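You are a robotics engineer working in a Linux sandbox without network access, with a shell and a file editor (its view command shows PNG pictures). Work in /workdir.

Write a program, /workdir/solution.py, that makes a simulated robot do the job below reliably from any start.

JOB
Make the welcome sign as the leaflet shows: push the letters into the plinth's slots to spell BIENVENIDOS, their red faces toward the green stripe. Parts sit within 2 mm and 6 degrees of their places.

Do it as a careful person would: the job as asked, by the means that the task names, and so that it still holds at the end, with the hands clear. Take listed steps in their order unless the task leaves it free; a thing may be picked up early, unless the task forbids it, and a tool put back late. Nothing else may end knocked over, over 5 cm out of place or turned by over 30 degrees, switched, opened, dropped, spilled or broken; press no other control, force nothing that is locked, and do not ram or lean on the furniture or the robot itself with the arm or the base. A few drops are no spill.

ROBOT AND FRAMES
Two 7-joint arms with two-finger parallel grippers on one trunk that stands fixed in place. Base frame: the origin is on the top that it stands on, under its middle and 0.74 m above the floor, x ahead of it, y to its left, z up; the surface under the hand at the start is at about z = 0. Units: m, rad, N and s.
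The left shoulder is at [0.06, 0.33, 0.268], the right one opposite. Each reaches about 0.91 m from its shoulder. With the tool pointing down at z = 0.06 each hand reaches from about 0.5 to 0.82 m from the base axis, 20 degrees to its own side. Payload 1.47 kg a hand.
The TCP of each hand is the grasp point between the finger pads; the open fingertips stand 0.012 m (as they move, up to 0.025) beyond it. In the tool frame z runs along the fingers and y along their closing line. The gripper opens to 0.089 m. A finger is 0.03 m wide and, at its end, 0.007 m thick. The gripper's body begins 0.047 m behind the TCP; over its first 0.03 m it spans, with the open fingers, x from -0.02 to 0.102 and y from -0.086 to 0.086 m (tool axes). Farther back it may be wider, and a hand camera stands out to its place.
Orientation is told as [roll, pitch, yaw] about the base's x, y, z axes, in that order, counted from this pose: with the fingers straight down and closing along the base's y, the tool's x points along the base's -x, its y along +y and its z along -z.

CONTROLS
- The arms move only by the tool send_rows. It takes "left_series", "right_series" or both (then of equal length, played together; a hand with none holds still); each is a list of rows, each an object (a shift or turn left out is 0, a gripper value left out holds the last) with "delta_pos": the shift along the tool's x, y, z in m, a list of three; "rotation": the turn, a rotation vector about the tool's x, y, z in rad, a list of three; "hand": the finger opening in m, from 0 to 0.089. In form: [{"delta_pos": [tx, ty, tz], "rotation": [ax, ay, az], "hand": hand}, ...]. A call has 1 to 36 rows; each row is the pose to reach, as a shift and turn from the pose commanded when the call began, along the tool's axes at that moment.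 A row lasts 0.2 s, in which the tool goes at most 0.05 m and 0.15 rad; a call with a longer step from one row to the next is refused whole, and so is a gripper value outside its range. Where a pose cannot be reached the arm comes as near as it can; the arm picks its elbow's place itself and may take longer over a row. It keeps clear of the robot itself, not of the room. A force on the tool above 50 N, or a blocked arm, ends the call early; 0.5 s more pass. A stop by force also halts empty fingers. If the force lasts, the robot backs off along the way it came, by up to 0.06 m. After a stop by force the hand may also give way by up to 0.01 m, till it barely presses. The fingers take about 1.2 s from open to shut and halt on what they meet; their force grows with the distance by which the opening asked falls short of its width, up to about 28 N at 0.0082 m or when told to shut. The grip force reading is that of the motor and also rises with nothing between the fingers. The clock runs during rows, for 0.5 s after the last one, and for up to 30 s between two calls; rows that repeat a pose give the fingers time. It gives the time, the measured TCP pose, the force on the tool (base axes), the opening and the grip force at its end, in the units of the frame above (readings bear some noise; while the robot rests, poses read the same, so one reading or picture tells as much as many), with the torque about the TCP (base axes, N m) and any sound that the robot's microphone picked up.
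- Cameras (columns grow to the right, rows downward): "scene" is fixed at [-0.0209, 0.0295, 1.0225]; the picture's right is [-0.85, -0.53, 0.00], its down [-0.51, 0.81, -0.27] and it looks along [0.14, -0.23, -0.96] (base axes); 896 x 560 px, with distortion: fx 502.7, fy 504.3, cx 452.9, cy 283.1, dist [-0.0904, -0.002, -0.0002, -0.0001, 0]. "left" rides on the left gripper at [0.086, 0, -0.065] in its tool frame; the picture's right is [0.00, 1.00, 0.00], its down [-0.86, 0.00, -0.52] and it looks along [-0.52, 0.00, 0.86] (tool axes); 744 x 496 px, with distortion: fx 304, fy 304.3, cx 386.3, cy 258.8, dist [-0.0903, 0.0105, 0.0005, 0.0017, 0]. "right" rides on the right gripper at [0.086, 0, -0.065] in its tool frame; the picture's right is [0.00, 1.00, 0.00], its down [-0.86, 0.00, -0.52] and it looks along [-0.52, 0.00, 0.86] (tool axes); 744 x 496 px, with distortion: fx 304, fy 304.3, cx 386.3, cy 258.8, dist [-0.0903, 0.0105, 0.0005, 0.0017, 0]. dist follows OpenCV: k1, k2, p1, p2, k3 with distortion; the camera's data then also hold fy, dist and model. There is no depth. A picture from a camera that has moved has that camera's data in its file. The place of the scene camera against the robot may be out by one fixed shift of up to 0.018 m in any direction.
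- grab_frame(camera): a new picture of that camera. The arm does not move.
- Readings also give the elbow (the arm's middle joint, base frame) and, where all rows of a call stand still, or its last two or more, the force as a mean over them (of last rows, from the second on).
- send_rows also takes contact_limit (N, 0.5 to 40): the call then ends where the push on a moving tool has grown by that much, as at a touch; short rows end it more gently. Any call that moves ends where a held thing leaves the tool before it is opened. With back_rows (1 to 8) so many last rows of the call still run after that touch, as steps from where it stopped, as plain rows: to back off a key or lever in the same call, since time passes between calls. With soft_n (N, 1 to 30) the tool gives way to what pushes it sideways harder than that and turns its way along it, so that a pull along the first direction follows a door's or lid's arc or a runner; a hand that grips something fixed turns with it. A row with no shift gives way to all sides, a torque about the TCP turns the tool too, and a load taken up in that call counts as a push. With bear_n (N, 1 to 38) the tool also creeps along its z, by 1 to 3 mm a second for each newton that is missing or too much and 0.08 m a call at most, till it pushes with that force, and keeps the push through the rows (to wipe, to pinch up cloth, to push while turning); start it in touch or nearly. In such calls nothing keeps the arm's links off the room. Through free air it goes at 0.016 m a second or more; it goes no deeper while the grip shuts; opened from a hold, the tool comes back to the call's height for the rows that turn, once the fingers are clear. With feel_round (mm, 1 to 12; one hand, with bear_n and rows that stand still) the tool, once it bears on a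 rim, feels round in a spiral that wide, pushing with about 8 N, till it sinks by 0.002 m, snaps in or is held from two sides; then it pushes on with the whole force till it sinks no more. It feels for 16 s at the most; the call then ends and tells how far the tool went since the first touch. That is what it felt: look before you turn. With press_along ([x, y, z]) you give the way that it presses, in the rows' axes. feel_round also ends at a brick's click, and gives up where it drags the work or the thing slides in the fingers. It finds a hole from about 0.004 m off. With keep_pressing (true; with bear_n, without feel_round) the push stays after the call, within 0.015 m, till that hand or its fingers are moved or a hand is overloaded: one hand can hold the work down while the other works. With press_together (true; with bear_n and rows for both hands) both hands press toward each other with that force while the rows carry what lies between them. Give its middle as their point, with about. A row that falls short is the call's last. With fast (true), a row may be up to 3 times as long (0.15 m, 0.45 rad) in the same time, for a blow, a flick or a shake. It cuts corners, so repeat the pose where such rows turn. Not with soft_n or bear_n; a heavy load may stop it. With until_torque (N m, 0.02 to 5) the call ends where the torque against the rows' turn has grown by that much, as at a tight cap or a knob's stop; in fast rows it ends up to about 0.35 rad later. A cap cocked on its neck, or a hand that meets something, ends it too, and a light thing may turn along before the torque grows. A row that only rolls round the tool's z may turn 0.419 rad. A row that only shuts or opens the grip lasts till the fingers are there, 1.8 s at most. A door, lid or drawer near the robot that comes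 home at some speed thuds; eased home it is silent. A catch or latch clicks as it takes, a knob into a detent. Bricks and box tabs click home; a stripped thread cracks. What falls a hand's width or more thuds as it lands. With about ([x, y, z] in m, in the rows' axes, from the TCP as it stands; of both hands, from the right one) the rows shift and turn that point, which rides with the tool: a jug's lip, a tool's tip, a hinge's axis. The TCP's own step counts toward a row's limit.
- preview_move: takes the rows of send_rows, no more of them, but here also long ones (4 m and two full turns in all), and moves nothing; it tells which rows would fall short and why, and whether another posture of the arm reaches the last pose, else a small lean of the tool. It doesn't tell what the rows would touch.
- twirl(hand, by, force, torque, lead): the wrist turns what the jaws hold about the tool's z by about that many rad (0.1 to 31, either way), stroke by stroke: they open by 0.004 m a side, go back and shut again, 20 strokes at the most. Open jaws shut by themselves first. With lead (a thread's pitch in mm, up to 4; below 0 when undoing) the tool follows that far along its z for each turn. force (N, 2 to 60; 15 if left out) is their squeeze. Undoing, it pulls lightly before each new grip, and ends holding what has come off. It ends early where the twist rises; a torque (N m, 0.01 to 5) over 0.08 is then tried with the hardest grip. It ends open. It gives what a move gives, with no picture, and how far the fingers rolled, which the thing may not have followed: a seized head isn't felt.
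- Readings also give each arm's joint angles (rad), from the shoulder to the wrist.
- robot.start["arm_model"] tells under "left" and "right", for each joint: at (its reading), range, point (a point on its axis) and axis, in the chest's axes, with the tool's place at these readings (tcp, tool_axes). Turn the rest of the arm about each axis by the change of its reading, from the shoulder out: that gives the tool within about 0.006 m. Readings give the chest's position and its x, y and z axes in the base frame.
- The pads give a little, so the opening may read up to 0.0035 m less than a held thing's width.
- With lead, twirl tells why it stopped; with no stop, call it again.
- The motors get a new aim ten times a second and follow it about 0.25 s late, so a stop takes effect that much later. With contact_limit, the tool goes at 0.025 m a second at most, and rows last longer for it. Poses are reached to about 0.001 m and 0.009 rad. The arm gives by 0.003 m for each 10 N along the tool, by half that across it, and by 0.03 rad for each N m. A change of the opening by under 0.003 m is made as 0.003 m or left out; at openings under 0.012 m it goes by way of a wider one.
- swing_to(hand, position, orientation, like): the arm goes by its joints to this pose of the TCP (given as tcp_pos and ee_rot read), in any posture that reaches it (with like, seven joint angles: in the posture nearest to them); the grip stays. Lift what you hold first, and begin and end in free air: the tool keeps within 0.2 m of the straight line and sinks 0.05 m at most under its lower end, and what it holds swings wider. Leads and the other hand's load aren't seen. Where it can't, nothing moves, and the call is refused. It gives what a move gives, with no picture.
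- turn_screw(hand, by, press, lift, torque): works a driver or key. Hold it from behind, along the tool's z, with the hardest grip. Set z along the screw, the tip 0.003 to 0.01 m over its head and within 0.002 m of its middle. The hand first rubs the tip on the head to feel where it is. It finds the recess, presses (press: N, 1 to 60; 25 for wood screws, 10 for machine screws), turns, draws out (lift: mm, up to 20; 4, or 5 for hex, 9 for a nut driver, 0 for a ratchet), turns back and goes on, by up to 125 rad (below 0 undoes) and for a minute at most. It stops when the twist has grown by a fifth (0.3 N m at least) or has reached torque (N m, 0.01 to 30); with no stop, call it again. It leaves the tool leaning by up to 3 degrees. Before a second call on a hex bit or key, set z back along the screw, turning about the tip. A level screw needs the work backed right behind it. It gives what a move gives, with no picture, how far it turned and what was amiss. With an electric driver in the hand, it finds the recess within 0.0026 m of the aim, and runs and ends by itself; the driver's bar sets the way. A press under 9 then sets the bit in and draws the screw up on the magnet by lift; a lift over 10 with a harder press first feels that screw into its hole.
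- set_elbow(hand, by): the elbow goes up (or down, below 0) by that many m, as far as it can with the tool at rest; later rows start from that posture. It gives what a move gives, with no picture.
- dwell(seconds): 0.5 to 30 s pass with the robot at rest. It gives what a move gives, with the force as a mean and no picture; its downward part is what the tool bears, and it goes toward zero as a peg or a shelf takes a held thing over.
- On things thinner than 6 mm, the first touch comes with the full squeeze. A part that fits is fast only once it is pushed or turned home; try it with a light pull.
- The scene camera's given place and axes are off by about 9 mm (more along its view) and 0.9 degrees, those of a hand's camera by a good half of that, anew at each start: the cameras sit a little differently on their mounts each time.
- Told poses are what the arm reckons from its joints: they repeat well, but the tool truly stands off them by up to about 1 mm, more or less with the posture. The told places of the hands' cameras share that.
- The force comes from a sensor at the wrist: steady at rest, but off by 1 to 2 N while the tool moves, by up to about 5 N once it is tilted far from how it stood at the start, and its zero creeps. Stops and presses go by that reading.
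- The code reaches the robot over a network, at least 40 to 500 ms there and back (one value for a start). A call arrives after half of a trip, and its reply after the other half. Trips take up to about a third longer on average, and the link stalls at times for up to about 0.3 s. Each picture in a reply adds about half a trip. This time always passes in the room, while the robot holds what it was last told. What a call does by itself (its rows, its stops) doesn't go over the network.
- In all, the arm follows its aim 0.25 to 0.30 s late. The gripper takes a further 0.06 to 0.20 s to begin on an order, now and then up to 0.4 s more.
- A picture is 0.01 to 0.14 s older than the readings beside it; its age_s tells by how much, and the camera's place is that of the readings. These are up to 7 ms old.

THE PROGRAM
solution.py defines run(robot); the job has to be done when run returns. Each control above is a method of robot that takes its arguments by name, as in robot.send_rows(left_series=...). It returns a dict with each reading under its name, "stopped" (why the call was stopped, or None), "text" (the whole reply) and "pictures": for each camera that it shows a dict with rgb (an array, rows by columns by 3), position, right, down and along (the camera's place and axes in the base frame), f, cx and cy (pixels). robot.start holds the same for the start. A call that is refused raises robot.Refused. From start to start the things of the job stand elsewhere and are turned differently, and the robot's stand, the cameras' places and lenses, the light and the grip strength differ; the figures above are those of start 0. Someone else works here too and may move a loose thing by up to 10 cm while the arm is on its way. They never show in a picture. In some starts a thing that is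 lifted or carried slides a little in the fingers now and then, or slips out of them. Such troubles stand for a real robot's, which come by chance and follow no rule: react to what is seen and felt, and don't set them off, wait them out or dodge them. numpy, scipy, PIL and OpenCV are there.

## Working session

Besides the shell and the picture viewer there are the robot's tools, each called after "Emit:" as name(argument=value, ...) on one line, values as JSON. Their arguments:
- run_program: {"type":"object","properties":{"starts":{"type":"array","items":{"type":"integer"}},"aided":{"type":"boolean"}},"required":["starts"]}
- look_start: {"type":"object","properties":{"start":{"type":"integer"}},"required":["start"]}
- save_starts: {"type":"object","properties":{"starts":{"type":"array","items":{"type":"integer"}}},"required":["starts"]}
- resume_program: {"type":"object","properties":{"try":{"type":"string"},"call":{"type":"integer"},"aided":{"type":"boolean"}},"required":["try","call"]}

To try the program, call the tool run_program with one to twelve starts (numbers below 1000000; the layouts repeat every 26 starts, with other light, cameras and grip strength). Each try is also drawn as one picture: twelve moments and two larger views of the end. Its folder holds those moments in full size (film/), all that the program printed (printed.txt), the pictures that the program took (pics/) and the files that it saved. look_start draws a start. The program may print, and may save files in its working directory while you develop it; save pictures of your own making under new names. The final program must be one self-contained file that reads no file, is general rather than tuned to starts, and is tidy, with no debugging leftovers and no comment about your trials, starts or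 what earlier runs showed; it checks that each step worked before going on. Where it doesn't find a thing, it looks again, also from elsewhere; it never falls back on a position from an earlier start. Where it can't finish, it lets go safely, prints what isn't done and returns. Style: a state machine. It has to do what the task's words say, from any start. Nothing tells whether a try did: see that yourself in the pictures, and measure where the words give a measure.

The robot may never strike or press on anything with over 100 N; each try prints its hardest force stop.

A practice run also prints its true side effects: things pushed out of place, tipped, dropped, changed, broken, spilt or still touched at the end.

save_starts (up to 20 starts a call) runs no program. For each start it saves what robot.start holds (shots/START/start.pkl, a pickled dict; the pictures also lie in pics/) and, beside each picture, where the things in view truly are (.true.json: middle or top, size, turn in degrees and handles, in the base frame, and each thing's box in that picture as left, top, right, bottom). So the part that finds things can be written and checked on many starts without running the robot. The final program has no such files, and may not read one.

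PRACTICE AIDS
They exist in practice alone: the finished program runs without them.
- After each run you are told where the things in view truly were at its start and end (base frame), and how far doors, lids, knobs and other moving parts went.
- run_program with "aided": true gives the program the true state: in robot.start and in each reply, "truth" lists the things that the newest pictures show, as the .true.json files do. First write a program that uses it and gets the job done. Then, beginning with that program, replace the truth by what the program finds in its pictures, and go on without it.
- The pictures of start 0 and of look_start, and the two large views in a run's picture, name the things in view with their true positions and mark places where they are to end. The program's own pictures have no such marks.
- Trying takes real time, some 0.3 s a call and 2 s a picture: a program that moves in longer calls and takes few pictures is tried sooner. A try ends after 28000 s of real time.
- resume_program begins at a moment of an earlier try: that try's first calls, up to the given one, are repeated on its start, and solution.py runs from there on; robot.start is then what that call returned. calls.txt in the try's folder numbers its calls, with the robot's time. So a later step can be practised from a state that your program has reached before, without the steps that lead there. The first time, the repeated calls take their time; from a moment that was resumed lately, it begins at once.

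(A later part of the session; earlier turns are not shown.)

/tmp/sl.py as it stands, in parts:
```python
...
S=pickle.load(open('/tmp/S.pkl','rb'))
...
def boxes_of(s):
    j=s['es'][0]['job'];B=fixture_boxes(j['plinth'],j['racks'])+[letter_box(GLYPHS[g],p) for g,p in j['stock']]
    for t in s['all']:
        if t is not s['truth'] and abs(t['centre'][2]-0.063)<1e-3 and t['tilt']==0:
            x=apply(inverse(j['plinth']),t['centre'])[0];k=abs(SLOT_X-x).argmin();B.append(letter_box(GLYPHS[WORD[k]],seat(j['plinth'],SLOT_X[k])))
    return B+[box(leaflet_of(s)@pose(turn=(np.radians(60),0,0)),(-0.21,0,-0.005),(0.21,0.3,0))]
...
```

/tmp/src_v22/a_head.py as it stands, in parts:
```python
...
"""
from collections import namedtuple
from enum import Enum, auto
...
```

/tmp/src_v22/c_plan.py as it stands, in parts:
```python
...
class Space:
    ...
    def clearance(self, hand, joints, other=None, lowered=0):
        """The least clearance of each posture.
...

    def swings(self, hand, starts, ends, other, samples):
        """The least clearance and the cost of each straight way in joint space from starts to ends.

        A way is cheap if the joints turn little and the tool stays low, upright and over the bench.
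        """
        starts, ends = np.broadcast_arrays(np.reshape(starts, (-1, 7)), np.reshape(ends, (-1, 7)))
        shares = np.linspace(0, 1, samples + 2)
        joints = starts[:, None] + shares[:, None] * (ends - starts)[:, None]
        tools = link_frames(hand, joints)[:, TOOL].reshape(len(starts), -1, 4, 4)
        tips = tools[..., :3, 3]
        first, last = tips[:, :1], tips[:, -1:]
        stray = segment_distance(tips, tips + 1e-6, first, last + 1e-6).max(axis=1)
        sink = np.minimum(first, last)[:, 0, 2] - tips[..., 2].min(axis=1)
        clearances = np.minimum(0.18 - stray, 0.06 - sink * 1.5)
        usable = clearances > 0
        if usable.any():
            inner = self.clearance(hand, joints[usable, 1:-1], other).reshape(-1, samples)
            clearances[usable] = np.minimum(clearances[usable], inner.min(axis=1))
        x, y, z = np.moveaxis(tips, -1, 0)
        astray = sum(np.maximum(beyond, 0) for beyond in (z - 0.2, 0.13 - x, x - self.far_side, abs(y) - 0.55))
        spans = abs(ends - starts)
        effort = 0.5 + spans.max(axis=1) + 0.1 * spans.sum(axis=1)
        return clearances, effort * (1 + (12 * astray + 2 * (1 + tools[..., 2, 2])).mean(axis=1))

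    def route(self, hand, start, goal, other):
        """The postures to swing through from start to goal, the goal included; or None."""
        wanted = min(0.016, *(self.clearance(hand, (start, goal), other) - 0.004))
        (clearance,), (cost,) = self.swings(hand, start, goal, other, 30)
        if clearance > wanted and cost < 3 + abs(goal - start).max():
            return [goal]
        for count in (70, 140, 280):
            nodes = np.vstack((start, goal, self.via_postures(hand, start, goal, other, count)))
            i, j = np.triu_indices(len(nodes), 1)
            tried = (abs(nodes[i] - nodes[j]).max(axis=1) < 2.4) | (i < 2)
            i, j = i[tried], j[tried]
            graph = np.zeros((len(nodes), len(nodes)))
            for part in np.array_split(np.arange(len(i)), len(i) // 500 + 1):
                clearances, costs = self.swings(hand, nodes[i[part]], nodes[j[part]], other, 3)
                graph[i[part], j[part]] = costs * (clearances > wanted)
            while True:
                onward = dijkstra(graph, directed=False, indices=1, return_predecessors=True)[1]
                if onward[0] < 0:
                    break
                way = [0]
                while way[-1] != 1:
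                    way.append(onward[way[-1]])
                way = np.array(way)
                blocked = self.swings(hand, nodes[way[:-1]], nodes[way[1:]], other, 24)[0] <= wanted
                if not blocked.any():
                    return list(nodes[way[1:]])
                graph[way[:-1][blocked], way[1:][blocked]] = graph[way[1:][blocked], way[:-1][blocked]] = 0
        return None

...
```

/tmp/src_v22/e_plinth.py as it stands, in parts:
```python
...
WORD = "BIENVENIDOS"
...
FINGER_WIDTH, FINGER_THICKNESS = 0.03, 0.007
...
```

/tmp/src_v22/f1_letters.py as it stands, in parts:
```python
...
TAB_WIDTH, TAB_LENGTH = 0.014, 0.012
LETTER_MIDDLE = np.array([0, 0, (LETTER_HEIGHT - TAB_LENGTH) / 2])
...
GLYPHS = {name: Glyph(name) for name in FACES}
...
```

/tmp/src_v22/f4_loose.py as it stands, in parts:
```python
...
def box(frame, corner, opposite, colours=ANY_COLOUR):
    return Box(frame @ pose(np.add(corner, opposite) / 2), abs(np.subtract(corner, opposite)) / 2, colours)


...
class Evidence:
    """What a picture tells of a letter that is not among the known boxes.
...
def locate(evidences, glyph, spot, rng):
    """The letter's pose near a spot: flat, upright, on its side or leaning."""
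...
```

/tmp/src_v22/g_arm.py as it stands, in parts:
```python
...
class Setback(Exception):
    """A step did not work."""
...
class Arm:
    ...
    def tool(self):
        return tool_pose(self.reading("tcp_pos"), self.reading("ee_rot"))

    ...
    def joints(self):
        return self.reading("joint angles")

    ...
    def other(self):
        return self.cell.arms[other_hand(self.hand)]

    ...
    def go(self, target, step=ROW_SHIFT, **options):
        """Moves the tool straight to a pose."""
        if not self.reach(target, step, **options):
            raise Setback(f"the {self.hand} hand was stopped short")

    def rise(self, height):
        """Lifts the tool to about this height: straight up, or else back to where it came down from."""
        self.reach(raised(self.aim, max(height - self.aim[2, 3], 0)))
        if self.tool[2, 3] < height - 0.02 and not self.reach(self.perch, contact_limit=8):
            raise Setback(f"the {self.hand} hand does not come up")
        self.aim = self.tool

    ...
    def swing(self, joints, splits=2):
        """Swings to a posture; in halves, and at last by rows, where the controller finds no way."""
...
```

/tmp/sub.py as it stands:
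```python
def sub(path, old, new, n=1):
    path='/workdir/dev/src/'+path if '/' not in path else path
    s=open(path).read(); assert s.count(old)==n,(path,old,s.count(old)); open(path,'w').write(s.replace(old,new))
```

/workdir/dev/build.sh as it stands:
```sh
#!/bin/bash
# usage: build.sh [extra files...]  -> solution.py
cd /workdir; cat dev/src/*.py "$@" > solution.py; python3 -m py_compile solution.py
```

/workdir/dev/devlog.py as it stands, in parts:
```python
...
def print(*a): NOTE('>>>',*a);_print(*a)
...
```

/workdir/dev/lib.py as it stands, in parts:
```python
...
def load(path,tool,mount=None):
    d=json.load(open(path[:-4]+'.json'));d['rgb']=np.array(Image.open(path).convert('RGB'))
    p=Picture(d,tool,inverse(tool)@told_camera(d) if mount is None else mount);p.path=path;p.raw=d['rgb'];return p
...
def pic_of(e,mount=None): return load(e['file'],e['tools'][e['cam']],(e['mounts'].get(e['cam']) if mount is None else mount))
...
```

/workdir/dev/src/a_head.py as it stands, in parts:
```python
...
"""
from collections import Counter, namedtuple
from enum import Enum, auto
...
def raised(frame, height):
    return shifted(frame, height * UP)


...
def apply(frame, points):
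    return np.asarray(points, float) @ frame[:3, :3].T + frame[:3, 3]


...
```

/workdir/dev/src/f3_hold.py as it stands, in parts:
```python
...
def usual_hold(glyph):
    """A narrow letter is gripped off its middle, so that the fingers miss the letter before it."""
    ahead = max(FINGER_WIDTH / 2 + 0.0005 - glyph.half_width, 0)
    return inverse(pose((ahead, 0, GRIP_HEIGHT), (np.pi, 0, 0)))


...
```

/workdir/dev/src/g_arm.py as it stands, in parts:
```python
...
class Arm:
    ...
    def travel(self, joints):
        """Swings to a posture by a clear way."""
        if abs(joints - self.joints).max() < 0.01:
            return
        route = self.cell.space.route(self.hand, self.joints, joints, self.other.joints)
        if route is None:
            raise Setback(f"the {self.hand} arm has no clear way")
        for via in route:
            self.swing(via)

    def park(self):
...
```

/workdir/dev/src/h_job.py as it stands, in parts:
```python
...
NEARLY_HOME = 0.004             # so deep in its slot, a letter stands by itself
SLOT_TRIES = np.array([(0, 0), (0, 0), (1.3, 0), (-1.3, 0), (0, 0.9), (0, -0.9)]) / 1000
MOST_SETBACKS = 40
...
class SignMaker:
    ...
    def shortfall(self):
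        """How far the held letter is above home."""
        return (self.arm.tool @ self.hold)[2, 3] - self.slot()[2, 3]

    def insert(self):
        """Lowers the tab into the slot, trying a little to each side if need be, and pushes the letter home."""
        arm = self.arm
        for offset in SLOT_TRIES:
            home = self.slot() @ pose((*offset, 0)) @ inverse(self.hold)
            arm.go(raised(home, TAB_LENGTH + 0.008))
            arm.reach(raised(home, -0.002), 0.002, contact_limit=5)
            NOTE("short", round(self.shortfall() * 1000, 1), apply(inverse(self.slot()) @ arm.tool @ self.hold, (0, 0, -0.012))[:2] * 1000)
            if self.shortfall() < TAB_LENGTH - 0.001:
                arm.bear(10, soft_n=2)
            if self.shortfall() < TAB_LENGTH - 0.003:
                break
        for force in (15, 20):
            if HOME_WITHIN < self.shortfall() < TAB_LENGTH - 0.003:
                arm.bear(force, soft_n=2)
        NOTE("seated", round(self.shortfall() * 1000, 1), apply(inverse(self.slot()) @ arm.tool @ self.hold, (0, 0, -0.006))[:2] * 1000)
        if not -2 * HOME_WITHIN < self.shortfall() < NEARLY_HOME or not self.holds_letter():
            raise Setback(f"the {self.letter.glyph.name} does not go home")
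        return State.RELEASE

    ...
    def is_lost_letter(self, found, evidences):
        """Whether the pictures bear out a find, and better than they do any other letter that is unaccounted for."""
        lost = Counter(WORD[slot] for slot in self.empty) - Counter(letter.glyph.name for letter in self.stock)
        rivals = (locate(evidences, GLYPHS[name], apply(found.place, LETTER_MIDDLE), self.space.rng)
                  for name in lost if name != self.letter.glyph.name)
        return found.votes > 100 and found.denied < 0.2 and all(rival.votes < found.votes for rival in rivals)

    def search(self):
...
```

View /workdir/dev/m1.png

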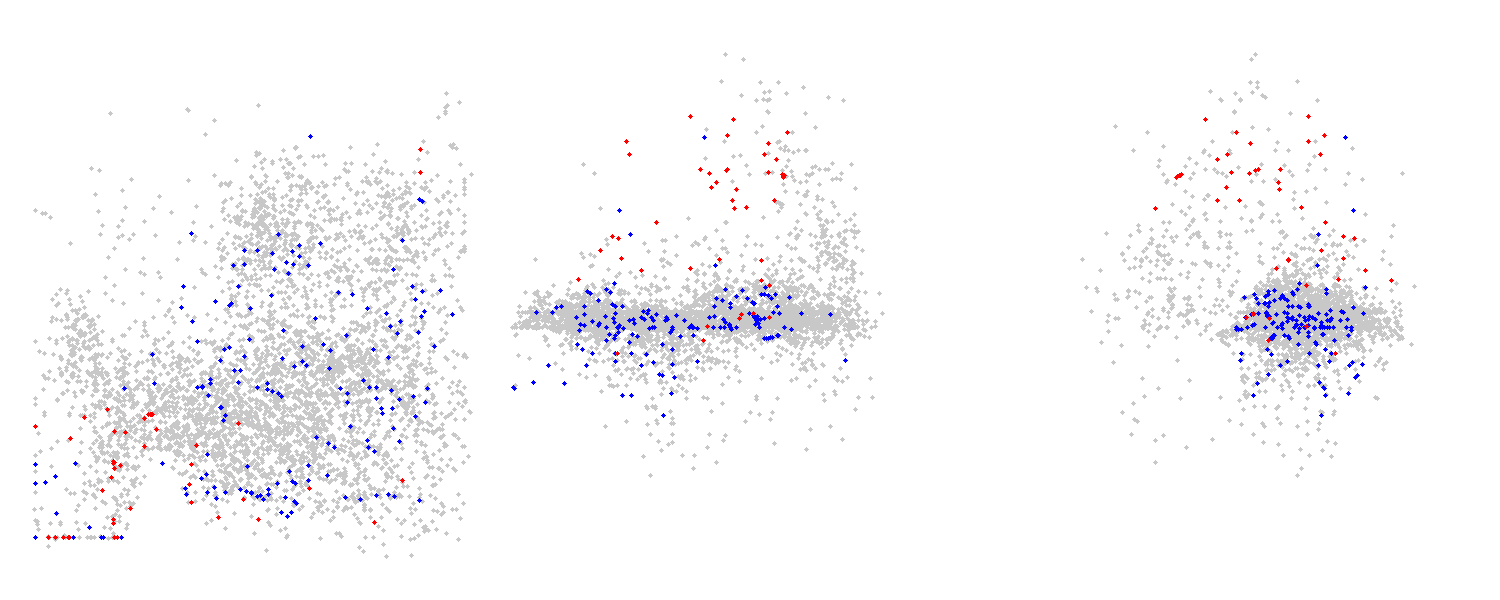

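```bash
cd /workdir; python3 - <<'E'
exec(open('/tmp/sub.py').read())
sub('c_plan.py','''    def swings(self, hand, starts, ends, other, samples):
        """The least clearance and the cost of each straight way in joint space from starts to ends.

        A way is cheap if the joints turn little and the tool stays low, upright and over the bench.
        """''','''    def swing_costs(self, hand, starts, ends, is_clear, samples):
        """The cost of each straight way in joint space from starts to ends; zero where it is blocked.

        A way is cheap if the joints turn little and the tool stays low, upright and over the bench.
        """''')
sub('c_plan.py','''        clearances = np.minimum(0.18 - stray, 0.06 - sink * 1.5)
        usable = clearances > 0
        if usable.any():
            inner = self.clearance(hand, joints[usable, 1:-1], other).reshape(-1, samples)
            clearances[usable] = np.minimum(clearances[usable], inner.min(axis=1))
''','''        usable = (stray < 0.165) & (sink < 0.03)
        if usable.any():
            usable[usable] = is_clear(joints[usable, 1:-1].reshape(-1, 7)).reshape(-1, samples).all(axis=1)
''')
sub('c_plan.py','''        return clearances, effort * (1 + (12 * astray + 2 * (1 + tools[..., 2, 2])).mean(axis=1))
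''','''        return usable * effort * (1 + (12 * astray + 2 * (1 + tools[..., 2, 2])).mean(axis=1))
''')
sub('c_plan.py','''        wanted = min(0.016, *(self.clearance(hand, (start, goal), other) - 0.004))
        (clearance,), (cost,) = self.swings(hand, start, goal, other, 30)
        if clearance > wanted and cost < 3 + abs(goal - start).max():
            return [goal]
''','''        at_ends = self.clearance(hand, (start, goal), other) - 0.004

        def is_clear(joints):
            """Whether some postures keep their distance; near a tight start or goal, less will do."""
            near_ends = (at_ends + 0.02 * abs(joints[:, None] - (start, goal)).max(axis=-1)).min(axis=1)
            return self.clearance(hand, joints, other) > np.minimum(near_ends, np.clip(at_ends.min(), 0.005, 0.016))

        if 0 < self.swing_costs(hand, start, goal, is_clear, 30)[0] < 3 + abs(goal - start).max():
            return [goal]
''')
sub('c_plan.py','''                clearances, costs = self.swings(hand, nodes[i[part]], nodes[j[part]], other, 3)
                graph[i[part], j[part]] = costs * (clearances > wanted)
''','''                graph[i[part], j[part]] = self.swing_costs(hand, nodes[i[part]], nodes[j[part]], is_clear, 3)
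''')
sub('c_plan.py','''                blocked = self.swings(hand, nodes[way[:-1]], nodes[way[1:]], other, 24)[0] <= wanted
''','''                blocked = self.swing_costs(hand, nodes[way[:-1]], nodes[way[1:]], is_clear, 24) == 0
''')
sub('g_arm.py','''        """Swings to a posture by a clear way."""
        if abs(joints - self.joints).max() < 0.01:
            return
        route = self.cell.space.route(self.hand, self.joints, joints, self.other.joints)
        if route is None:
            raise Setback(f"the {self.hand} arm has no clear way")
        for via in route:
            self.swing(via)
''','''        """Swings to a posture by a clear way, which is planned afresh where the controller has left it."""
        if abs(joints - self.joints).max() < 0.01:
            return
        for _ in range(4):
            route = self.cell.space.route(self.hand, self.joints, joints, self.other.joints)
            while route:
                via = route.pop(0)
                self.swing(via)
                if not route:
                    return
                if abs(via - self.joints).max() > 0.25:
                    break
        raise Setback(f"the {self.hand} arm has no clear way")
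''')
sub('f3_hold.py','''    ahead = max(FINGER_WIDTH / 2 + 0.0005 - glyph.half_width, 0)''','''    ahead = max(FINGER_WIDTH / 2 + 0.0025 - glyph.half_width, 0)''')
sub('h_job.py','''SLOT_TRIES = np.array([(0, 0), (0, 0), (1.3, 0), (-1.3, 0), (0, 0.9), (0, -0.9)]) / 1000''','''SLOT_TRIES = np.array([(0, 0), (0, 0), (1.3, 0), (-1.3, 0), (0, 0.9), (0, -0.9), (2.6, 0), (-2.6, 0)]) / 1000''')
sub('h_job.py','''            arm.go(raised(home, TAB_LENGTH + 0.008))
''','''            arm.go(raised(home, TAB_LENGTH + 0.008), contact_limit=4)
''')
sub('h_job.py','''            if self.shortfall() < TAB_LENGTH - 0.003:
                break
''','''            if self.shortfall() < TAB_LENGTH - 0.003:
                break
            arm.rise(arm.tool[2, 3] + 0.009)
''')
sub('h_job.py','''        """Whether the pictures bear out a find, and better than they do any other letter that is unaccounted for."""
        lost = Counter(WORD[slot] for slot in self.empty) - Counter(letter.glyph.name for letter in self.stock)
        rivals = (locate(evidences, GLYPHS[name], apply(found.place, LETTER_MIDDLE), self.space.rng)
                  for name in lost if name != self.letter.glyph.name)
        return found.votes > 100 and found.denied < 0.2 and all(rival.votes < found.votes for rival in rivals)
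''','''        """Whether the pictures bear out a find, and do not clearly speak for another letter."""
        rivals = (locate(evidences, glyph, apply(found.place, LETTER_MIDDLE), self.space.rng)
                  for glyph in GLYPHS.values() if glyph is not self.letter.glyph)
        return found.votes > 100 and found.denied < 0.2 and all(rival.votes < 1.1 * found.votes for rival in rivals)
''')
sub('a_head.py','from collections import Counter, namedtuple','from collections import namedtuple')
E
grep -n "swings(" -r dev/src dev/exp8.py; cat /tmp/t40.py
```

```text
exec(open('/tmp/sl.py').read())
rng=np.random.default_rng(0);ims=[];R={}
for k,s in enumerate(S):
    t0=time.process_time();g=GLYPHS[s['name']];B=boxes_of(s)
    B+=[box(R[i],(-0.02,-0.005,-0.013),(0.02,0.005,0.062)) for i in R if S[i]['run']==s['run']]
    ev=[Evidence(pic_of(e),B,0.03) for e in s['es']]
    spots=likely_spots(ev,s['at'],0.3);t=s['truth']
    c=np.array(t['centre']) if t else s['at']*(1,1,0)+(0,0,0.043)
    ds=[np.linalg.norm(sp-c) for sp in spots]
    if not spots: print(k,'no spots');continue
    fs=[locate(ev,g,sp,rng) for sp in spots];f=max(fs,key=lambda f:f.area);R[k]=f.place
    print(k,s['name'],'spots',np.round(np.array(ds)*1000),[round(x.area) for x in fs],'err',((apply(f.place,LETTER_MIDDLE)-c)*1000).round(1),'tilt %.0f/%s'%(np.degrees(np.arccos(f.place[2,2])),t and t['tilt']),'share %.2f'%(f.share),'%.1fs'%(time.process_time()-t0),flush=True)
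    best=sorted(ev,key=lambda e:-e.weigh(surface_of(g,0.003),f.place[None],0)[0][0])[:2]
    for e in best:
        im=overlay(e.picture,g,f.place,180);cv2.putText(im,f"{k}",(3,20),0,0.6,(255,0,0),2);ims.append(im)
sheet(ims,10);pickle.dump(R,open('/tmp/R.pkl','wb'))
```

```bash
cd /workdir; cat > /tmp/e1.py <<'E'
exec(open('/tmp/sl.py').read())
rng=np.random.default_rng(0);R=pickle.load(open('/tmp/R.pkl','rb'))
for k,s in list(enumerate(S))[int(sys.argv[1])::2]:
    t0=time.process_time();g=GLYPHS[s['name']];B=boxes_of(s)
    B+=[box(R[i],(-0.02,-0.005,-0.013),(0.02,0.005,0.062)) for i in R if S[i]['run']==s['run'] and i<k]
    ev=[Evidence(pic_of(e),B,0.03) for e in s['es']];m=apply(R[k],LETTER_MIDDLE)
    F={n:locate(ev,G,m,rng) for n,G in GLYPHS.items()};v=F[g.name].votes
    o=sorted(((f.votes/v,n,f.denied) for n,f in F.items() if n!=g.name),reverse=True)
    print(k,g.name,len(ev),'votes %.0f denied %.2f'%(v,F[g.name].denied),*['%s %.2f (%.2f)'%(n,r,d) for r,n,d in o[:2]],'| I %.2f'%(F['I'].votes/v),'%.0fs'%(time.process_time()-t0),flush=True)
E
timeout 560 python3 /tmp/e1.py 0 > /tmp/o0 2>&1 & timeout 560 python3 /tmp/e1.py 1 > /tmp/o1 2>&1; wait; cat /tmp/o0 /tmp/o1
```

```text
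0 B 3 votes 336 denied 0.01 D 0.86 (0.03) E 0.74 (0.03) | I 0.27 20s
2 E 3 votes 1053 denied 0.03 O 1.00 (0.13) D 0.99 (0.14) | I 0.80 18s
4 N 3 votes 881 denied 0.10 V 0.80 (0.15) B 0.75 (0.17) | I 0.43 18s
6 O 3 votes 502 denied 0.05 D 0.98 (0.07) B 0.89 (0.11) | I 0.39 18s
8 B 3 votes 2055 denied 0.03 D 0.97 (0.05) O 0.88 (0.06) | I 0.46 18s
10 E 3 votes 1000 denied 0.11 D 0.76 (0.16) B 0.75 (0.17) | I 0.56 20s
12 E 3 votes 844 denied 0.02 O 0.89 (0.16) D 0.89 (0.15) | I 0.71 19s
14 D 3 votes 977 denied 0.10 B 0.89 (0.13) O 0.88 (0.13) | I 0.49 20s
16 I 3 votes 1116 denied 0.01 E 0.29 (0.36) V 0.29 (0.38) | I 1.00 20s
18 V 3 votes 2113 denied 0.03 B 0.65 (0.21) D 0.62 (0.22) | I 0.59 21s
20 I 3 votes 1057 denied 0.01 E 0.33 (0.36) V 0.22 (0.40) | I 1.00 20s
22 O 3 votes 1044 denied 0.07 D 0.95 (0.08) B 0.91 (0.12) | I 0.43 21s
24 E 3 votes 976 denied 0.12 B 0.76 (0.20) D 0.74 (0.20) | I 0.51 20s
26 N 3 votes 1642 denied 0.14 B 0.87 (0.12) D 0.85 (0.13) | I 0.68 20s
28 O 3 votes 481 denied 0.04 D 0.92 (0.09) B 0.86 (0.12) | I 0.45 19s
1 I 3 votes 541 denied 0.04 E 0.35 (0.33) S 0.28 (0.36) | I 1.00 20s
3 N 3 votes 899 denied 0.09 V 0.81 (0.14) B 0.76 (0.18) | I 0.44 19s
5 I 3 votes 931 denied 0.01 V 0.48 (0.31) E 0.33 (0.34) | I 1.00 19s
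7 S 3 votes 1589 denied 0.02 B 0.80 (0.14) D 0.75 (0.17) | I 0.51 18s
9 I 3 votes 1107 denied 0.02 E 0.32 (0.37) V 0.24 (0.40) | I 1.00 18s
11 N 3 votes 560 denied 0.08 V 1.00 (0.08) D 0.92 (0.06) | I 0.86 20s
13 I 3 votes 665 denied 0.07 V -0.23 (0.36) E -0.30 (0.42) | I 1.00 20s
15 S 3 votes 498 denied 0.07 B 0.78 (0.17) D 0.74 (0.17) | I 0.51 21s
17 N 3 votes 2323 denied 0.02 B 0.75 (0.08) D 0.75 (0.08) | I 0.47 20s
19 E 3 votes 1015 denied 0.06 S 0.83 (0.17) B 0.76 (0.19) | I 0.61 19s
21 D 3 votes 1901 denied 0.03 B 0.93 (0.06) O 0.91 (0.04) | I 0.45 19s
23 I 3 votes 1001 denied 0.03 E 0.29 (0.38) V 0.22 (0.40) | I 1.00 21s
25 N 3 votes 915 denied 0.09 V 0.79 (0.14) B 0.72 (0.19) | I 0.44 20s
27 I 3 votes 891 denied 0.05 E 0.32 (0.37) V 0.26 (0.39) | I 1.00 21s
29 S 3 votes 360 denied 0.05 B 0.79 (0.14) E 0.73 (0.13) | I 0.54 19s
```

```bash
cd /workdir; dev/build.sh dev/devlog.py
```

```text
(no output)
```

Emit:
run_program(starts=[130,131,110,116,134,135,136,137,138,139])

```text
start 130: the program ran to its end; ended at 579 s after 348 calls; force stops 0; side effects: none; picture: runs/024_start130/film.png
truly, at the start (base frame, m): sign plinth middle [0.244, -0.181, 0.019], turned -106.0 degrees; red letter b middle [0.175, -0.52, 0.043], turned -90.0 degrees; red letter i middle [0.175, 0.21, 0.043], turned -90.0 degrees; red letter e middle [0.235, 0.15, 0.043], turned -90.0 degrees; red letter n middle [0.115, -0.46, 0.043], turned -90.0 degrees; red letter v middle [0.115, 0.21, 0.043], turned -90.0 degrees; red letter e middle [0.235, -0.52, 0.043], turned -90.0 degrees; red letter n middle [0.175, 0.15, 0.043], turned -90.0 degrees; red letter i middle [0.175, -0.46, 0.043], turned -90.0 degrees; red letter d middle [0.115, -0.52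, 0.043], turned -90.0 degrees; red letter o middle [0.235, 0.21, 0.043], turned -90.0 degrees; red letter s middle [0.115, 0.15, 0.043], turned -90.0 degrees; leaflet middle [0.504, -0.119, 0.133], turned -97.0 degrees
truly, at the end (base frame, m): sign plinth middle [0.244, -0.181, 0.019], turned -106.0 degrees; red letter b middle [0.295, -0.001, 0.063], turned -106.0 degrees; red letter i middle [0.286, -0.033, 0.063], turned -106.0 degrees; red letter e middle [0.277, -0.064, 0.063], turned -106.0 degrees; red letter n middle [0.233, -0.22, 0.063], turned -105.0 degrees; red letter v middle [0.255, -0.144, 0.063], turned -105.0 degrees; red letter e middle [0.244, -0.182, 0.063], turned -106.0 degrees; red letter n middle [0.267, -0.102, 0.063], turned -106.0 degrees; red letter i middle [0.224, -0.254, 0.063], turned -105.0 degrees; red letter d middle [0.215, -0.286, 0.063], turned -106.0 degrees; red letter o middle [0.204, -0.324, 0.063], turned -106.0 degrees; red letter s middle [0.194, -0.361, 0.063], turned -106.0 degrees; handle bar middle [0.075, 0.62, 0.018], turned -90.0 degrees
The sign is done.
filled 11 calls 348 clock 578.8

start 131: the program ran to its end; ended at 854 s after 491 calls; force stops 0; side effects: none; picture: runs/024_start131/film.png
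truly, at the start (base frame, m): sign plinth middle [0.241, -0.189, 0.019], turned -81.0 degrees; red letter b middle [0.175, -0.52, 0.043], turned -90.0 degrees; red letter i middle [0.175, 0.21, 0.043], turned -90.0 degrees; red letter e middle [0.235, 0.15, 0.043], turned -90.0 degrees; red letter n middle [0.115, -0.46, 0.043], turned -90.0 degrees; red letter v middle [0.115, 0.21, 0.043], turned -90.0 degrees; red letter e middle [0.235, -0.52, 0.043], turned -90.0 degrees; red letter n middle [0.175, 0.15, 0.043], turned -90.0 degrees; red letter i middle [0.175, -0.46, 0.043], turned -90.0 degrees; red letter d middle [0.115, -0.52, 0.043], turned -90.0 degrees; red letter o middle [0.235, 0.21, 0.043], turned -90.0 degrees; red letter s middle [0.115, 0.15, 0.043], turned -90.0 degrees; leaflet middle [0.466, -0.161, 0.133], turned -99.0 degrees
truly, at the end (base frame, m): sign plinth middle [0.241, -0.189, 0.019], turned -81.0 degrees; red letter b middle [0.211, -0.004, 0.063], turned -81.0 degrees; red letter i middle [0.216, -0.037, 0.063], turned -81.0 degrees; red letter e middle [0.222, -0.068, 0.063], turned -81.0 degrees; red letter n middle [0.247, -0.229, 0.063], turned -81.0 degrees; red letter v middle [0.235, -0.15, 0.063], turned -81.0 degrees; red letter e middle [0.241, -0.19, 0.063], turned -81.0 degrees; red letter n middle [0.228, -0.108, 0.063], turned -81.0 degrees; red letter i middle [0.253, -0.264, 0.063], turned -81.0 degrees; red letter d middle [0.258, -0.296, 0.063], turned -81.0 degrees; red letter o middle [0.264, -0.335, 0.063], turned -81.0 degrees; red letter s middle [0.27, -0.374, 0.063], turned -81.0 degrees; handle bar middle [0.075, 0.62, 0.018], turned -90.0 degrees
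PICK: the right hand was stopped short
CARRY: the left arm was stopped on its way
CARRY: the right hand was stopped short
The sign is done.
filled 11 calls 491 clock 854.1

start 110: the program ran to its end; ended at 667 s after 348 calls; force stops 0; side effects: none; picture: runs/024_start110/film.png
truly, at the start (base frame, m): sign plinth middle [0.222, -0.182, 0.019], turned -93.0 degrees; red letter b middle [0.175, -0.52, 0.043], turned -90.0 degrees; red letter i middle [0.175, 0.21, 0.043], turned -90.0 degrees; red letter e middle [0.235, 0.15, 0.043], turned -90.0 degrees; red letter n middle [0.115, -0.46, 0.043], turned -90.0 degrees; red letter v middle [0.115, 0.21, 0.043], turned -90.0 degrees; red letter e middle [0.235, -0.52, 0.043], turned -90.0 degrees; red letter n middle [0.175, 0.15, 0.043], turned -90.0 degrees; red letter i middle [0.175, -0.46, 0.043], turned -90.0 degrees; red letter d middle [0.115, -0.52, 0.043], turned -90.0 degrees; red letter o middle [0.235, 0.21, 0.043], turned -90.0 degrees; red letter s middle [0.115, 0.15, 0.043], turned -90.0 degrees; leaflet middle [0.437, -0.174, 0.133], turned -100.0 degrees
truly, at the end (base frame, m): sign plinth middle [0.222, -0.182, 0.019], turned -93.0 degrees; red letter b middle [0.232, 0.005, 0.063], turned -93.0 degrees; red letter i middle [0.23, -0.028, 0.063], turned -93.0 degrees; red letter e middle [0.229, -0.06, 0.063], turned -93.0 degrees; red letter n middle [0.219, -0.223, 0.063], turned -94.0 degrees; red letter v middle [0.224, -0.143, 0.063], turned -93.0 degrees; red letter e middle [0.222, -0.183, 0.063], turned -93.0 degrees; red letter n middle [0.226, -0.1, 0.063], turned -93.0 degrees; red letter i middle [0.218, -0.258, 0.063], turned -93.0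 degrees; red letter d middle [0.216, -0.291, 0.063], turned -94.0 degrees; red letter o middle [0.213, -0.33, 0.063], turned -93.0 degrees; red letter s middle [0.211, -0.369, 0.063], turned -93.0 degrees
The sign is done.
filled 11 calls 348 clock 666.9

start 116: the program ran to its end; ended at 544 s after 344 calls; force stops 0; side effects: none; picture: runs/024_start116/film.png
truly, at the start (base frame, m): sign plinth middle [0.202, -0.181, 0.019], turned -81.0 degrees; red letter b middle [0.175, -0.52, 0.043], turned -90.0 degrees; red letter i middle [0.175, 0.21, 0.043], turned -90.0 degrees; red letter e middle [0.235, 0.15, 0.043], turned -90.0 degrees; red letter n middle [0.115, -0.46, 0.043], turned -90.0 degrees; red letter v middle [0.115, 0.21, 0.043], turned -90.0 degrees; red letter e middle [0.235, -0.52, 0.043], turned -90.0 degrees; red letter n middle [0.175, 0.15, 0.043], turned -90.0 degrees; red letter i middle [0.175, -0.46, 0.043], turned -90.0 degrees; red letter d middle [0.115, -0.52, 0.043], turned -90.0 degrees; red letter o middle [0.235, 0.21, 0.043], turned -90.0 degrees; red letter s middle [0.115, 0.15, 0.043], turned -90.0 degrees; leaflet middle [0.482, -0.124, 0.133], turned -82.0 degrees
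truly, at the end (base frame, m): sign plinth middle [0.202, -0.181, 0.019], turned -81.0 degrees; red letter b middle [0.174, 0.003, 0.063], turned -82.0 degrees; red letter i middle [0.179, -0.03, 0.063], turned -81.0 degrees; red letter e middle [0.184, -0.061, 0.063], turned -81.0 degrees; red letter v middle [0.196, -0.143, 0.063], turned -81.0 degrees; red letter n middle [0.19, -0.1, 0.063], turned -81.0 degrees; red letter d middle [0.218, -0.289, 0.063], turned -82.0 degrees; red letter o middle [0.224, -0.328, 0.063], turned -82.0 degrees; red letter s middle [0.23, -0.367, 0.063], turned -81.0 degrees
The sign is done.
filled 11 calls 344 clock 544.0

start 134: the program ran to its end; ended at 647 s after 359 calls; force stops 0; side effects: none; picture: runs/024_start134/film.png
truly, at the start (base frame, m): sign plinth middle [0.233, -0.121, 0.019], turned 108.0 degrees; red letter b middle [0.175, -0.52, 0.043], turned -90.0 degrees; red letter i middle [0.175, 0.21, 0.043], turned -90.0 degrees; red letter e middle [0.235, 0.15, 0.043], turned -90.0 degrees; red letter n middle [0.115, -0.46, 0.043], turned -90.0 degrees; red letter v middle [0.115, 0.21, 0.043], turned -90.0 degrees; red letter e middle [0.235, -0.52, 0.043], turned -90.0 degrees; red letter n middle [0.175, 0.15, 0.043], turned -90.0 degrees; red letter i middle [0.175, -0.46, 0.043], turned -90.0 degrees; red letter d middle [0.115, -0.52, 0.043], turned -90.0 degrees; red letter o middle [0.235, 0.21, 0.043], turned -90.0 degrees; red letter s middle [0.115, 0.15, 0.043], turned -90.0 degrees; leaflet middle [0.505, -0.089, 0.133], turned -85.0 degrees
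truly, at the end (base frame, m): sign plinth middle [0.233, -0.121, 0.019], turned 108.0 degrees; red letter b middle [0.29, -0.299, 0.063], turned 107.0 degrees; red letter i middle [0.28, -0.267, 0.063], turned 107.0 degrees; red letter e middle [0.233, -0.119, 0.063], turned 107.0 degrees; red letter n middle [0.22, -0.081, 0.063], turned 107.0 degrees; red letter v middle [0.245, -0.158, 0.063], turned 107.0 degrees; red letter e middle [0.27, -0.237, 0.063], turned 107.0 degrees; red letter n middle [0.258, -0.199, 0.063], turned 107.0 degrees; red letter i middle [0.21, -0.048, 0.063], turned 107.0 degrees; red letter d middle [0.2, -0.017, 0.063], turned 107.0 degrees; red letter o middle [0.188, 0.021, 0.063], turned 108.0 degrees; red letter s middle [0.176, 0.058, 0.063], turned 107.0 degrees
The sign is done.
filled 11 calls 359 clock 646.8

start 135: the program ran to its end; ended at 602 s after 353 calls; force stops 0; side effects: none; picture: runs/024_start135/film.png
truly, at the start (base frame, m): sign plinth middle [0.217, -0.172, 0.019], turned -80.0 degrees; red letter b middle [0.175, -0.52, 0.043], turned -90.0 degrees; red letter i middle [0.175, 0.21, 0.043], turned -90.0 degrees; red letter e middle [0.235, 0.15, 0.043], turned -90.0 degrees; red letter n middle [0.115, -0.46, 0.043], turned -90.0 degrees; red letter v middle [0.115, 0.21, 0.043], turned -90.0 degrees; red letter e middle [0.235, -0.52, 0.043], turned -90.0 degrees; red letter n middle [0.175, 0.15, 0.043], turned -90.0 degrees; red letter i middle [0.175, -0.46, 0.043], turned -90.0 degrees; red letter d middle [0.115, -0.52, 0.043], turned -90.0 degrees; red letter o middle [0.235, 0.21, 0.043], turned -90.0 degrees; red letter s middle [0.115, 0.15, 0.043], turned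 -90.0 degrees; leaflet middle [0.512, -0.183, 0.133], turned -87.0 degrees
truly, at the end (base frame, m): sign plinth middle [0.217, -0.171, 0.019], turned -80.0 degrees; red letter b middle [0.185, 0.013, 0.063], turned -80.0 degrees; red letter i middle [0.19, -0.02, 0.063], turned -80.0 degrees; red letter e middle [0.196, -0.052, 0.063], turned -80.0 degrees; red letter n middle [0.224, -0.212, 0.063], turned -80.0 degrees; red letter v middle [0.21, -0.133, 0.063], turned -80.0 degrees; red letter e middle [0.217, -0.173, 0.063], turned -80.0 degrees; red letter n middle [0.203, -0.091, 0.063], turned -80.0 degrees; red letter i middle [0.23, -0.246, 0.063], turned -80.0 degrees; red letter d middle [0.236, -0.279, 0.063], turned -80.0 degrees; red letter o middle [0.243, -0.318, 0.063], turned -80.0 degrees; red letter s middle [0.249, -0.356, 0.063], turned -80.0 degrees; handle bar middle [0.075, 0.62, 0.018], turned -90.0 degrees
The sign is done.
filled 11 calls 353 clock 602.1

start 136: the program ran to its end; ended at 551 s after 347 calls; force stops 0; side effects: none; picture: runs/024_start136/film.png
truly, at the start (base frame, m): sign plinth middle [0.222, -0.182, 0.019], turned -93.0 degrees; red letter b middle [0.175, -0.52, 0.043], turned -90.0 degrees; red letter i middle [0.175, 0.21, 0.043], turned -90.0 degrees; red letter e middle [0.235, 0.15, 0.043], turned -90.0 degrees; red letter v middle [0.115, 0.21, 0.043], turned -90.0 degrees; red letter e middle [0.235, -0.52, 0.043], turned -90.0 degrees; red letter n middle [0.175, 0.15, 0.043], turned -90.0 degrees; red letter i middle [0.175, -0.46, 0.043], turned -90.0 degrees; red letter o middle [0.235, 0.21, 0.043], turned -90.0 degrees; red letter s middle [0.115, 0.15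, 0.043], turned -90.0 degrees; leaflet middle [0.437, -0.174, 0.133], turned -100.0 degrees
truly, at the end (base frame, m): sign plinth middle [0.222, -0.182, 0.019], turned -93.0 degrees; red letter b middle [0.232, 0.005, 0.063], turned -93.0 degrees; red letter i middle [0.23, -0.029, 0.063], turned -93.0 degrees; red letter e middle [0.229, -0.06, 0.063], turned -93.0 degrees; red letter n middle [0.219, -0.223, 0.063], turned -93.0 degrees; red letter v middle [0.224, -0.143, 0.063], turned -93.0 degrees; red letter e middle [0.222, -0.183, 0.063], turned -93.0 degrees; red letter n middle [0.226, -0.1, 0.063], turned -93.0 degrees; red letter i middle [0.218, -0.257, 0.063], turned -93.0 degrees; red letter d middle [0.216, -0.29, 0.063], turned -93.0 degrees; red letter o middle [0.213, -0.33, 0.063], turned -93.0 degrees; red letter s middle [0.211, -0.369, 0.063], turned -93.0 degrees; handle bar middle [0.075, 0.62, 0.018], turned -90.0 degrees
The sign is done.
filled 11 calls 347 clock 550.6

start 137: the program ran to its end; ended at 559 s after 322 calls; force stops 0; side effects: none; picture: runs/024_start137/film.png
truly, at the start (base frame, m): sign plinth middle [0.234, -0.206, 0.019], turned -78.0 degrees; red letter b middle [0.175, -0.52, 0.043], turned -90.0 degrees; red letter i middle [0.175, 0.21, 0.043], turned -90.0 degrees; red letter e middle [0.235, 0.15, 0.043], turned -90.0 degrees; red letter n middle [0.115, -0.46, 0.043], turned -90.0 degrees; red letter v middle [0.115, 0.21, 0.043], turned -90.0 degrees; red letter e middle [0.235, -0.52, 0.043], turned -90.0 degrees; red letter n middle [0.175, 0.15, 0.043], turned -90.0 degrees; red letter i middle [0.175, -0.46, 0.043], turned -90.0 degrees; red letter d middle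 [0.115, -0.52, 0.043], turned -90.0 degrees; red letter o middle [0.235, 0.21, 0.043], turned -90.0 degrees; red letter s middle [0.115, 0.15, 0.043], turned -90.0 degrees; leaflet middle [0.482, -0.258, 0.133], turned -95.0 degrees
truly, at the end (base frame, m): sign plinth middle [0.234, -0.206, 0.019], turned -78.0 degrees; red letter b middle [0.196, -0.023, 0.063], turned -79.0 degrees; red letter i middle [0.203, -0.056, 0.063], turned -78.0 degrees; red letter e middle [0.209, -0.087, 0.063], turned -79.0 degrees; red letter n middle [0.242, -0.246, 0.063], turned -78.0 degrees; red letter v middle [0.226, -0.169, 0.063], turned -78.0 degrees; red letter e middle [0.234, -0.208, 0.063], turned -78.0 degrees; red letter n middle [0.217, -0.126, 0.063], turned -79.0 degrees; red letter i middle [0.249, -0.28, 0.063], turned -78.0 degrees; red letter d middle [0.256, -0.313, 0.063], turned -78.0 degrees; red letter o middle [0.264, -0.352, 0.063], turned -79.0 degrees; red letter s middle [0.272, -0.39, 0.063], turned -78.0 degrees; handle bar middle [0.075, 0.62, 0.018], turned -90.0 degrees
The sign is done.
filled 11 calls 322 clock 559.1

start 138: the program ran to its end; ended at 678 s after 381 calls; force stops 0; side effects: none; picture: runs/024_start138/film.png
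truly, at the start (base frame, m): sign plinth middle [0.216, -0.208, 0.019], turned 93.0 degrees; red letter b middle [0.175, -0.52, 0.043], turned -90.0 degrees; red letter i middle [0.175, 0.21, 0.043], turned -90.0 degrees; red letter e middle [0.235, 0.15, 0.043], turned -90.0 degrees; red letter n middle [0.115, -0.46, 0.043], turned -90.0 degrees; red letter v middle [0.115, 0.21, 0.043], turned -90.0 degrees; red letter e middle [0.235, -0.52, 0.043], turned -90.0 degrees; red letter n middle [0.175, 0.15, 0.043], turned -90.0 degrees; red letter i middle [0.175, -0.46, 0.043], turned -90.0 degrees; red letter d middle [0.115, -0.52, 0.043], turned -90.0 degrees; red letter o middle [0.235, 0.21, 0.043], turned -90.0 degrees; red letter s middle [0.115, 0.15, 0.043], turned -90.0 degrees; leaflet middle [0.433, -0.077, 0.133], turned -95.0 degrees
truly, at the end (base frame, m): sign plinth middle [0.216, -0.208, 0.019], turned 93.0 degrees; red letter b middle [0.226, -0.395, 0.063], turned 93.0 degrees; red letter i middle [0.212, -0.132, 0.063], turned 93.0 degrees; red letter e middle [0.223, -0.329, 0.063], turned 93.0 degrees; red letter n middle [0.214, -0.166, 0.063], turned 93.0 degrees; red letter v middle [0.218, -0.247, 0.063], turned 93.0 degrees; red letter e middle [0.216, -0.206, 0.063], turned 93.0 degrees; red letter n middle [0.221, -0.29, 0.063], turned 93.0 degrees; red letter i middle [0.225, -0.361, 0.063], turned 93.0 degrees; red letter d middle [0.21, -0.099, 0.063], turned 93.0 degrees; red letter o middle [0.208, -0.059, 0.063], turned 93.0 degrees; red letter s middle [0.206, -0.021, 0.063], turned 93.0 degrees; handle bar middle [0.075, 0.62, 0.018], turned -90.0 degrees
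The sign is done.
filled 11 calls 381 clock 678.1

start 139: the program ran to its end; ended at 680 s after 358 calls; force stops 0; side effects: none; picture: runs/024_start139/film.png
truly, at the start (base frame, m): sign plinth middle [0.227, -0.156, 0.019], turned -89.0 degrees; red letter b middle [0.175, -0.52, 0.043], turned -90.0 degrees; red letter i middle [0.175, 0.21, 0.043], turned -90.0 degrees; red letter e middle [0.235, 0.15, 0.043], turned -90.0 degrees; red letter n middle [0.115, -0.46, 0.043], turned -90.0 degrees; red letter v middle [0.115, 0.21, 0.043], turned -90.0 degrees; red letter e middle [0.235, -0.52, 0.043], turned -90.0 degrees; red letter n middle [0.175, 0.15, 0.043], turned -90.0 degrees; red letter i middle [0.175, -0.46, 0.043], turned -90.0 degrees; red letter d middle [0.115, -0.52, 0.043], turned -90.0 degrees; red letter o middle [0.235, 0.21, 0.043], turned -90.0 degrees; red letter s middle [0.115, 0.15, 0.043], turned -90.0 degrees; leaflet middle [0.497, -0.144, 0.133], turned -94.0 degrees
truly, at the end (base frame, m): sign plinth middle [0.227, -0.155, 0.019], turned -89.0 degrees; red letter b middle [0.224, 0.031, 0.063], turned -89.0 degrees; red letter i middle [0.225, -0.002, 0.063], turned -89.0 degrees; red letter e middle [0.225, -0.034, 0.063], turned -89.0 degrees; red letter n middle [0.227, -0.197, 0.063], turned -90.0 degrees; red letter v middle [0.226, -0.117, 0.063], turned -89.0 degrees; red letter e middle [0.227, -0.157, 0.063], turned -89.0 degrees; red letter n middle [0.226, -0.074, 0.063], turned -90.0 degrees; red letter i middle [0.227, -0.231, 0.063], turned -89.0 degrees; red letter d middle [0.228, -0.265, 0.063], turned -89.0 degrees; red letter o middle [0.228, -0.304, 0.063],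 turned -90.0 degrees; red letter s middle [0.229, -0.343, 0.063], turned -89.0 degrees
The sign is done.
filled 11 calls 358 clock 679.5
```

```bash
cd /workdir; rm -rf /tmp/src_v24; cp -r dev/src /tmp/src_v24; cp -r dev/src dev/src_v24; f=runs/024_start131/notes.txt; grep -n -B7 -A6 ">>> [PC]" $f | cut -c1-230
```

```text
172-   #132 pic right
173-fit_rack 139 [-0.0004 -0.0012  0.0046]
174-   #133 209.5 send_ r [173.5 150.4 110.1] [0.3 -0.1 89.8] F[-0.3, -0.5, 0.3] g30.4   
175-   #134 211.7 send_ r [174.1 149.9 70.0] [0.3 0.0 89.8] F[-0.2, -0.5, 0.5] g30.4  cont=8 
176-   #135 213.1 send_ r [174.1 150.1 69.9] [-0.2 0.1 89.8] F[-0.5, -0.3, 0.5] g8.7   
177-   #136 214.7 send_ r [173.9 149.5 90.1] [-0.2 0.1 89.8] F[-0.4, -0.5, 0.1] g8.7   
178-   #137 216.1 send_ r [173.7 149.6 190.4] [-0.3 0.0 89.8] F[-0.1, -0.5, 0.5] g0.0   the held thing left the tool
179:>>> PICK: the right hand was stopped short
180-== RECOVER
181-   #138 217.5 send_ r [173.7 149.9 190.4] [-0.2 0.1 89.8] F[-0.1, -0.5, 0.4] g30.0   
182-   #139 218.3 send_ r [173.7 149.9 190.4] [-0.2 0.1 89.8] F[-0.1, -0.4, 0.4] g30.0   
183-   #140 219.1 send_ r [173.7 149.9 190.4] [-0.2 0.1 89.8] F[-0.1, -0.5, 0.5] g30.0   
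184-== FIND_LEAFLET
185-   #141 224.3 swing r [235.9 -38.5 191.3] [-1.2 -7.1 -61.2] F[-0.5, 0.0, 0.1] g30.0 q[1.6,-0.4,-0.5,2.5,-0.3,1.1,-0.8]  
--
488-   #362 630.6 send_ l [235.3 209.1 109.8] [0.0 -0.2 89.6] F[0.2, 0.1, 0.2] g29.6   
489-   #363 632.8 send_ l [235.2 209.2 69.6] [-0.1 -0.2 89.6] F[0.5, 0.2, 0.0] g29.6  cont=8 
490-   #364 634.4 send_ l [235.2 209.3 69.5] [-0.1 -0.2 89.6] F[0.4, 0.1, -0.1] g9.1   
491-   #365 636.0 send_ l [235.7 209.3 89.9] [-0.1 -0.1 89.6] F[0.4, 0.0, -0.4] g9.1   
492-   #366 637.4 send_ l [235.0 209.5 190.2] [-0.1 -0.2 89.6] F[0.4, 0.3, -0.3] g9.1   
493-== CARRY
494-   #367 639.1 swing l [266.0 191.1 231.1] [-1.4 -0.5 97.3] F[0.2, 1.4, -0.3] g0.0 q[1.6,-1.1,-0.7,2.6,-0.6,1.5,-0.2]  the held thing left the tool heard: thud
495:>>> CARRY: the left arm was stopped on its way
496-== RECOVER
497-   #368 640.4 send_ l [265.7 192.7 230.0] [-1.4 -0.6 97.3] F[0.3, 0.3, 0.2] g30.0   
498-   #369 641.2 send_ l [265.7 192.7 230.0] [-1.4 -0.6 97.3] F[0.4, 0.2, 0.3] g30.0   
499-   #370 642.0 send_ l [265.7 192.7 230.0] [-1.4 -0.6 97.3] F[0.4, 0.3, 0.1] g30.0   
500-== FIND_LEAFLET
501-== SEARCH
--
597-   !! swing_to was refused: it found no way there; nothing moved
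598-   #452 801.6 swing r [252.5 181.0 228.6] [-15.6 -43.9 97.2] F[-0.3, -2.0, 0.2] g8.7 q[-0.5,0.4,1.5,2.3,-1.4,0.1,-2.4]  
599-   !! swing_to was refused: it found no way there; nothing moved
600-   #454 803.1 send_ r [250.5 144.4 222.1] [-31.2 -36.7 124.2] F[-0.3, -1.4, 0.0] g8.7   
601-   !! swing_to was refused: it found no way there; nothing moved
602-   !! swing_to was refused: it found no way there; nothing moved
603-   #457 804.2 send_ r [249.1 119.2 207.6] [-31.0 -32.5 129.5] F[-0.2, -1.5, 0.1] g8.7    right hand out of reach, approached as far as the arm can: row 2 (row 2: joint 7 at its end (1 is at the shoulder); shor
604:>>> CARRY: the right hand was stopped short
605-== RECOVER
606-   #458 805.1 send_ r [249.1 119.5 207.8] [-31.1 -32.5 129.5] F[-0.3, -1.6, -0.1] g8.7   
607-== CARRY
608-   !! swing_to was refused: it found no way there; nothing moved
609-   !! swing_to was refused: it found no way there; nothing moved
610-   #461 806.9 swing r [312.5 86.5 194.2] [-39.9 -25.4 136.8] F[-0.3, -2.0, 0.2] g8.7 q[-0.8,0.4,1.6,2.5,-1.7,-0.1,-3.0]  
```

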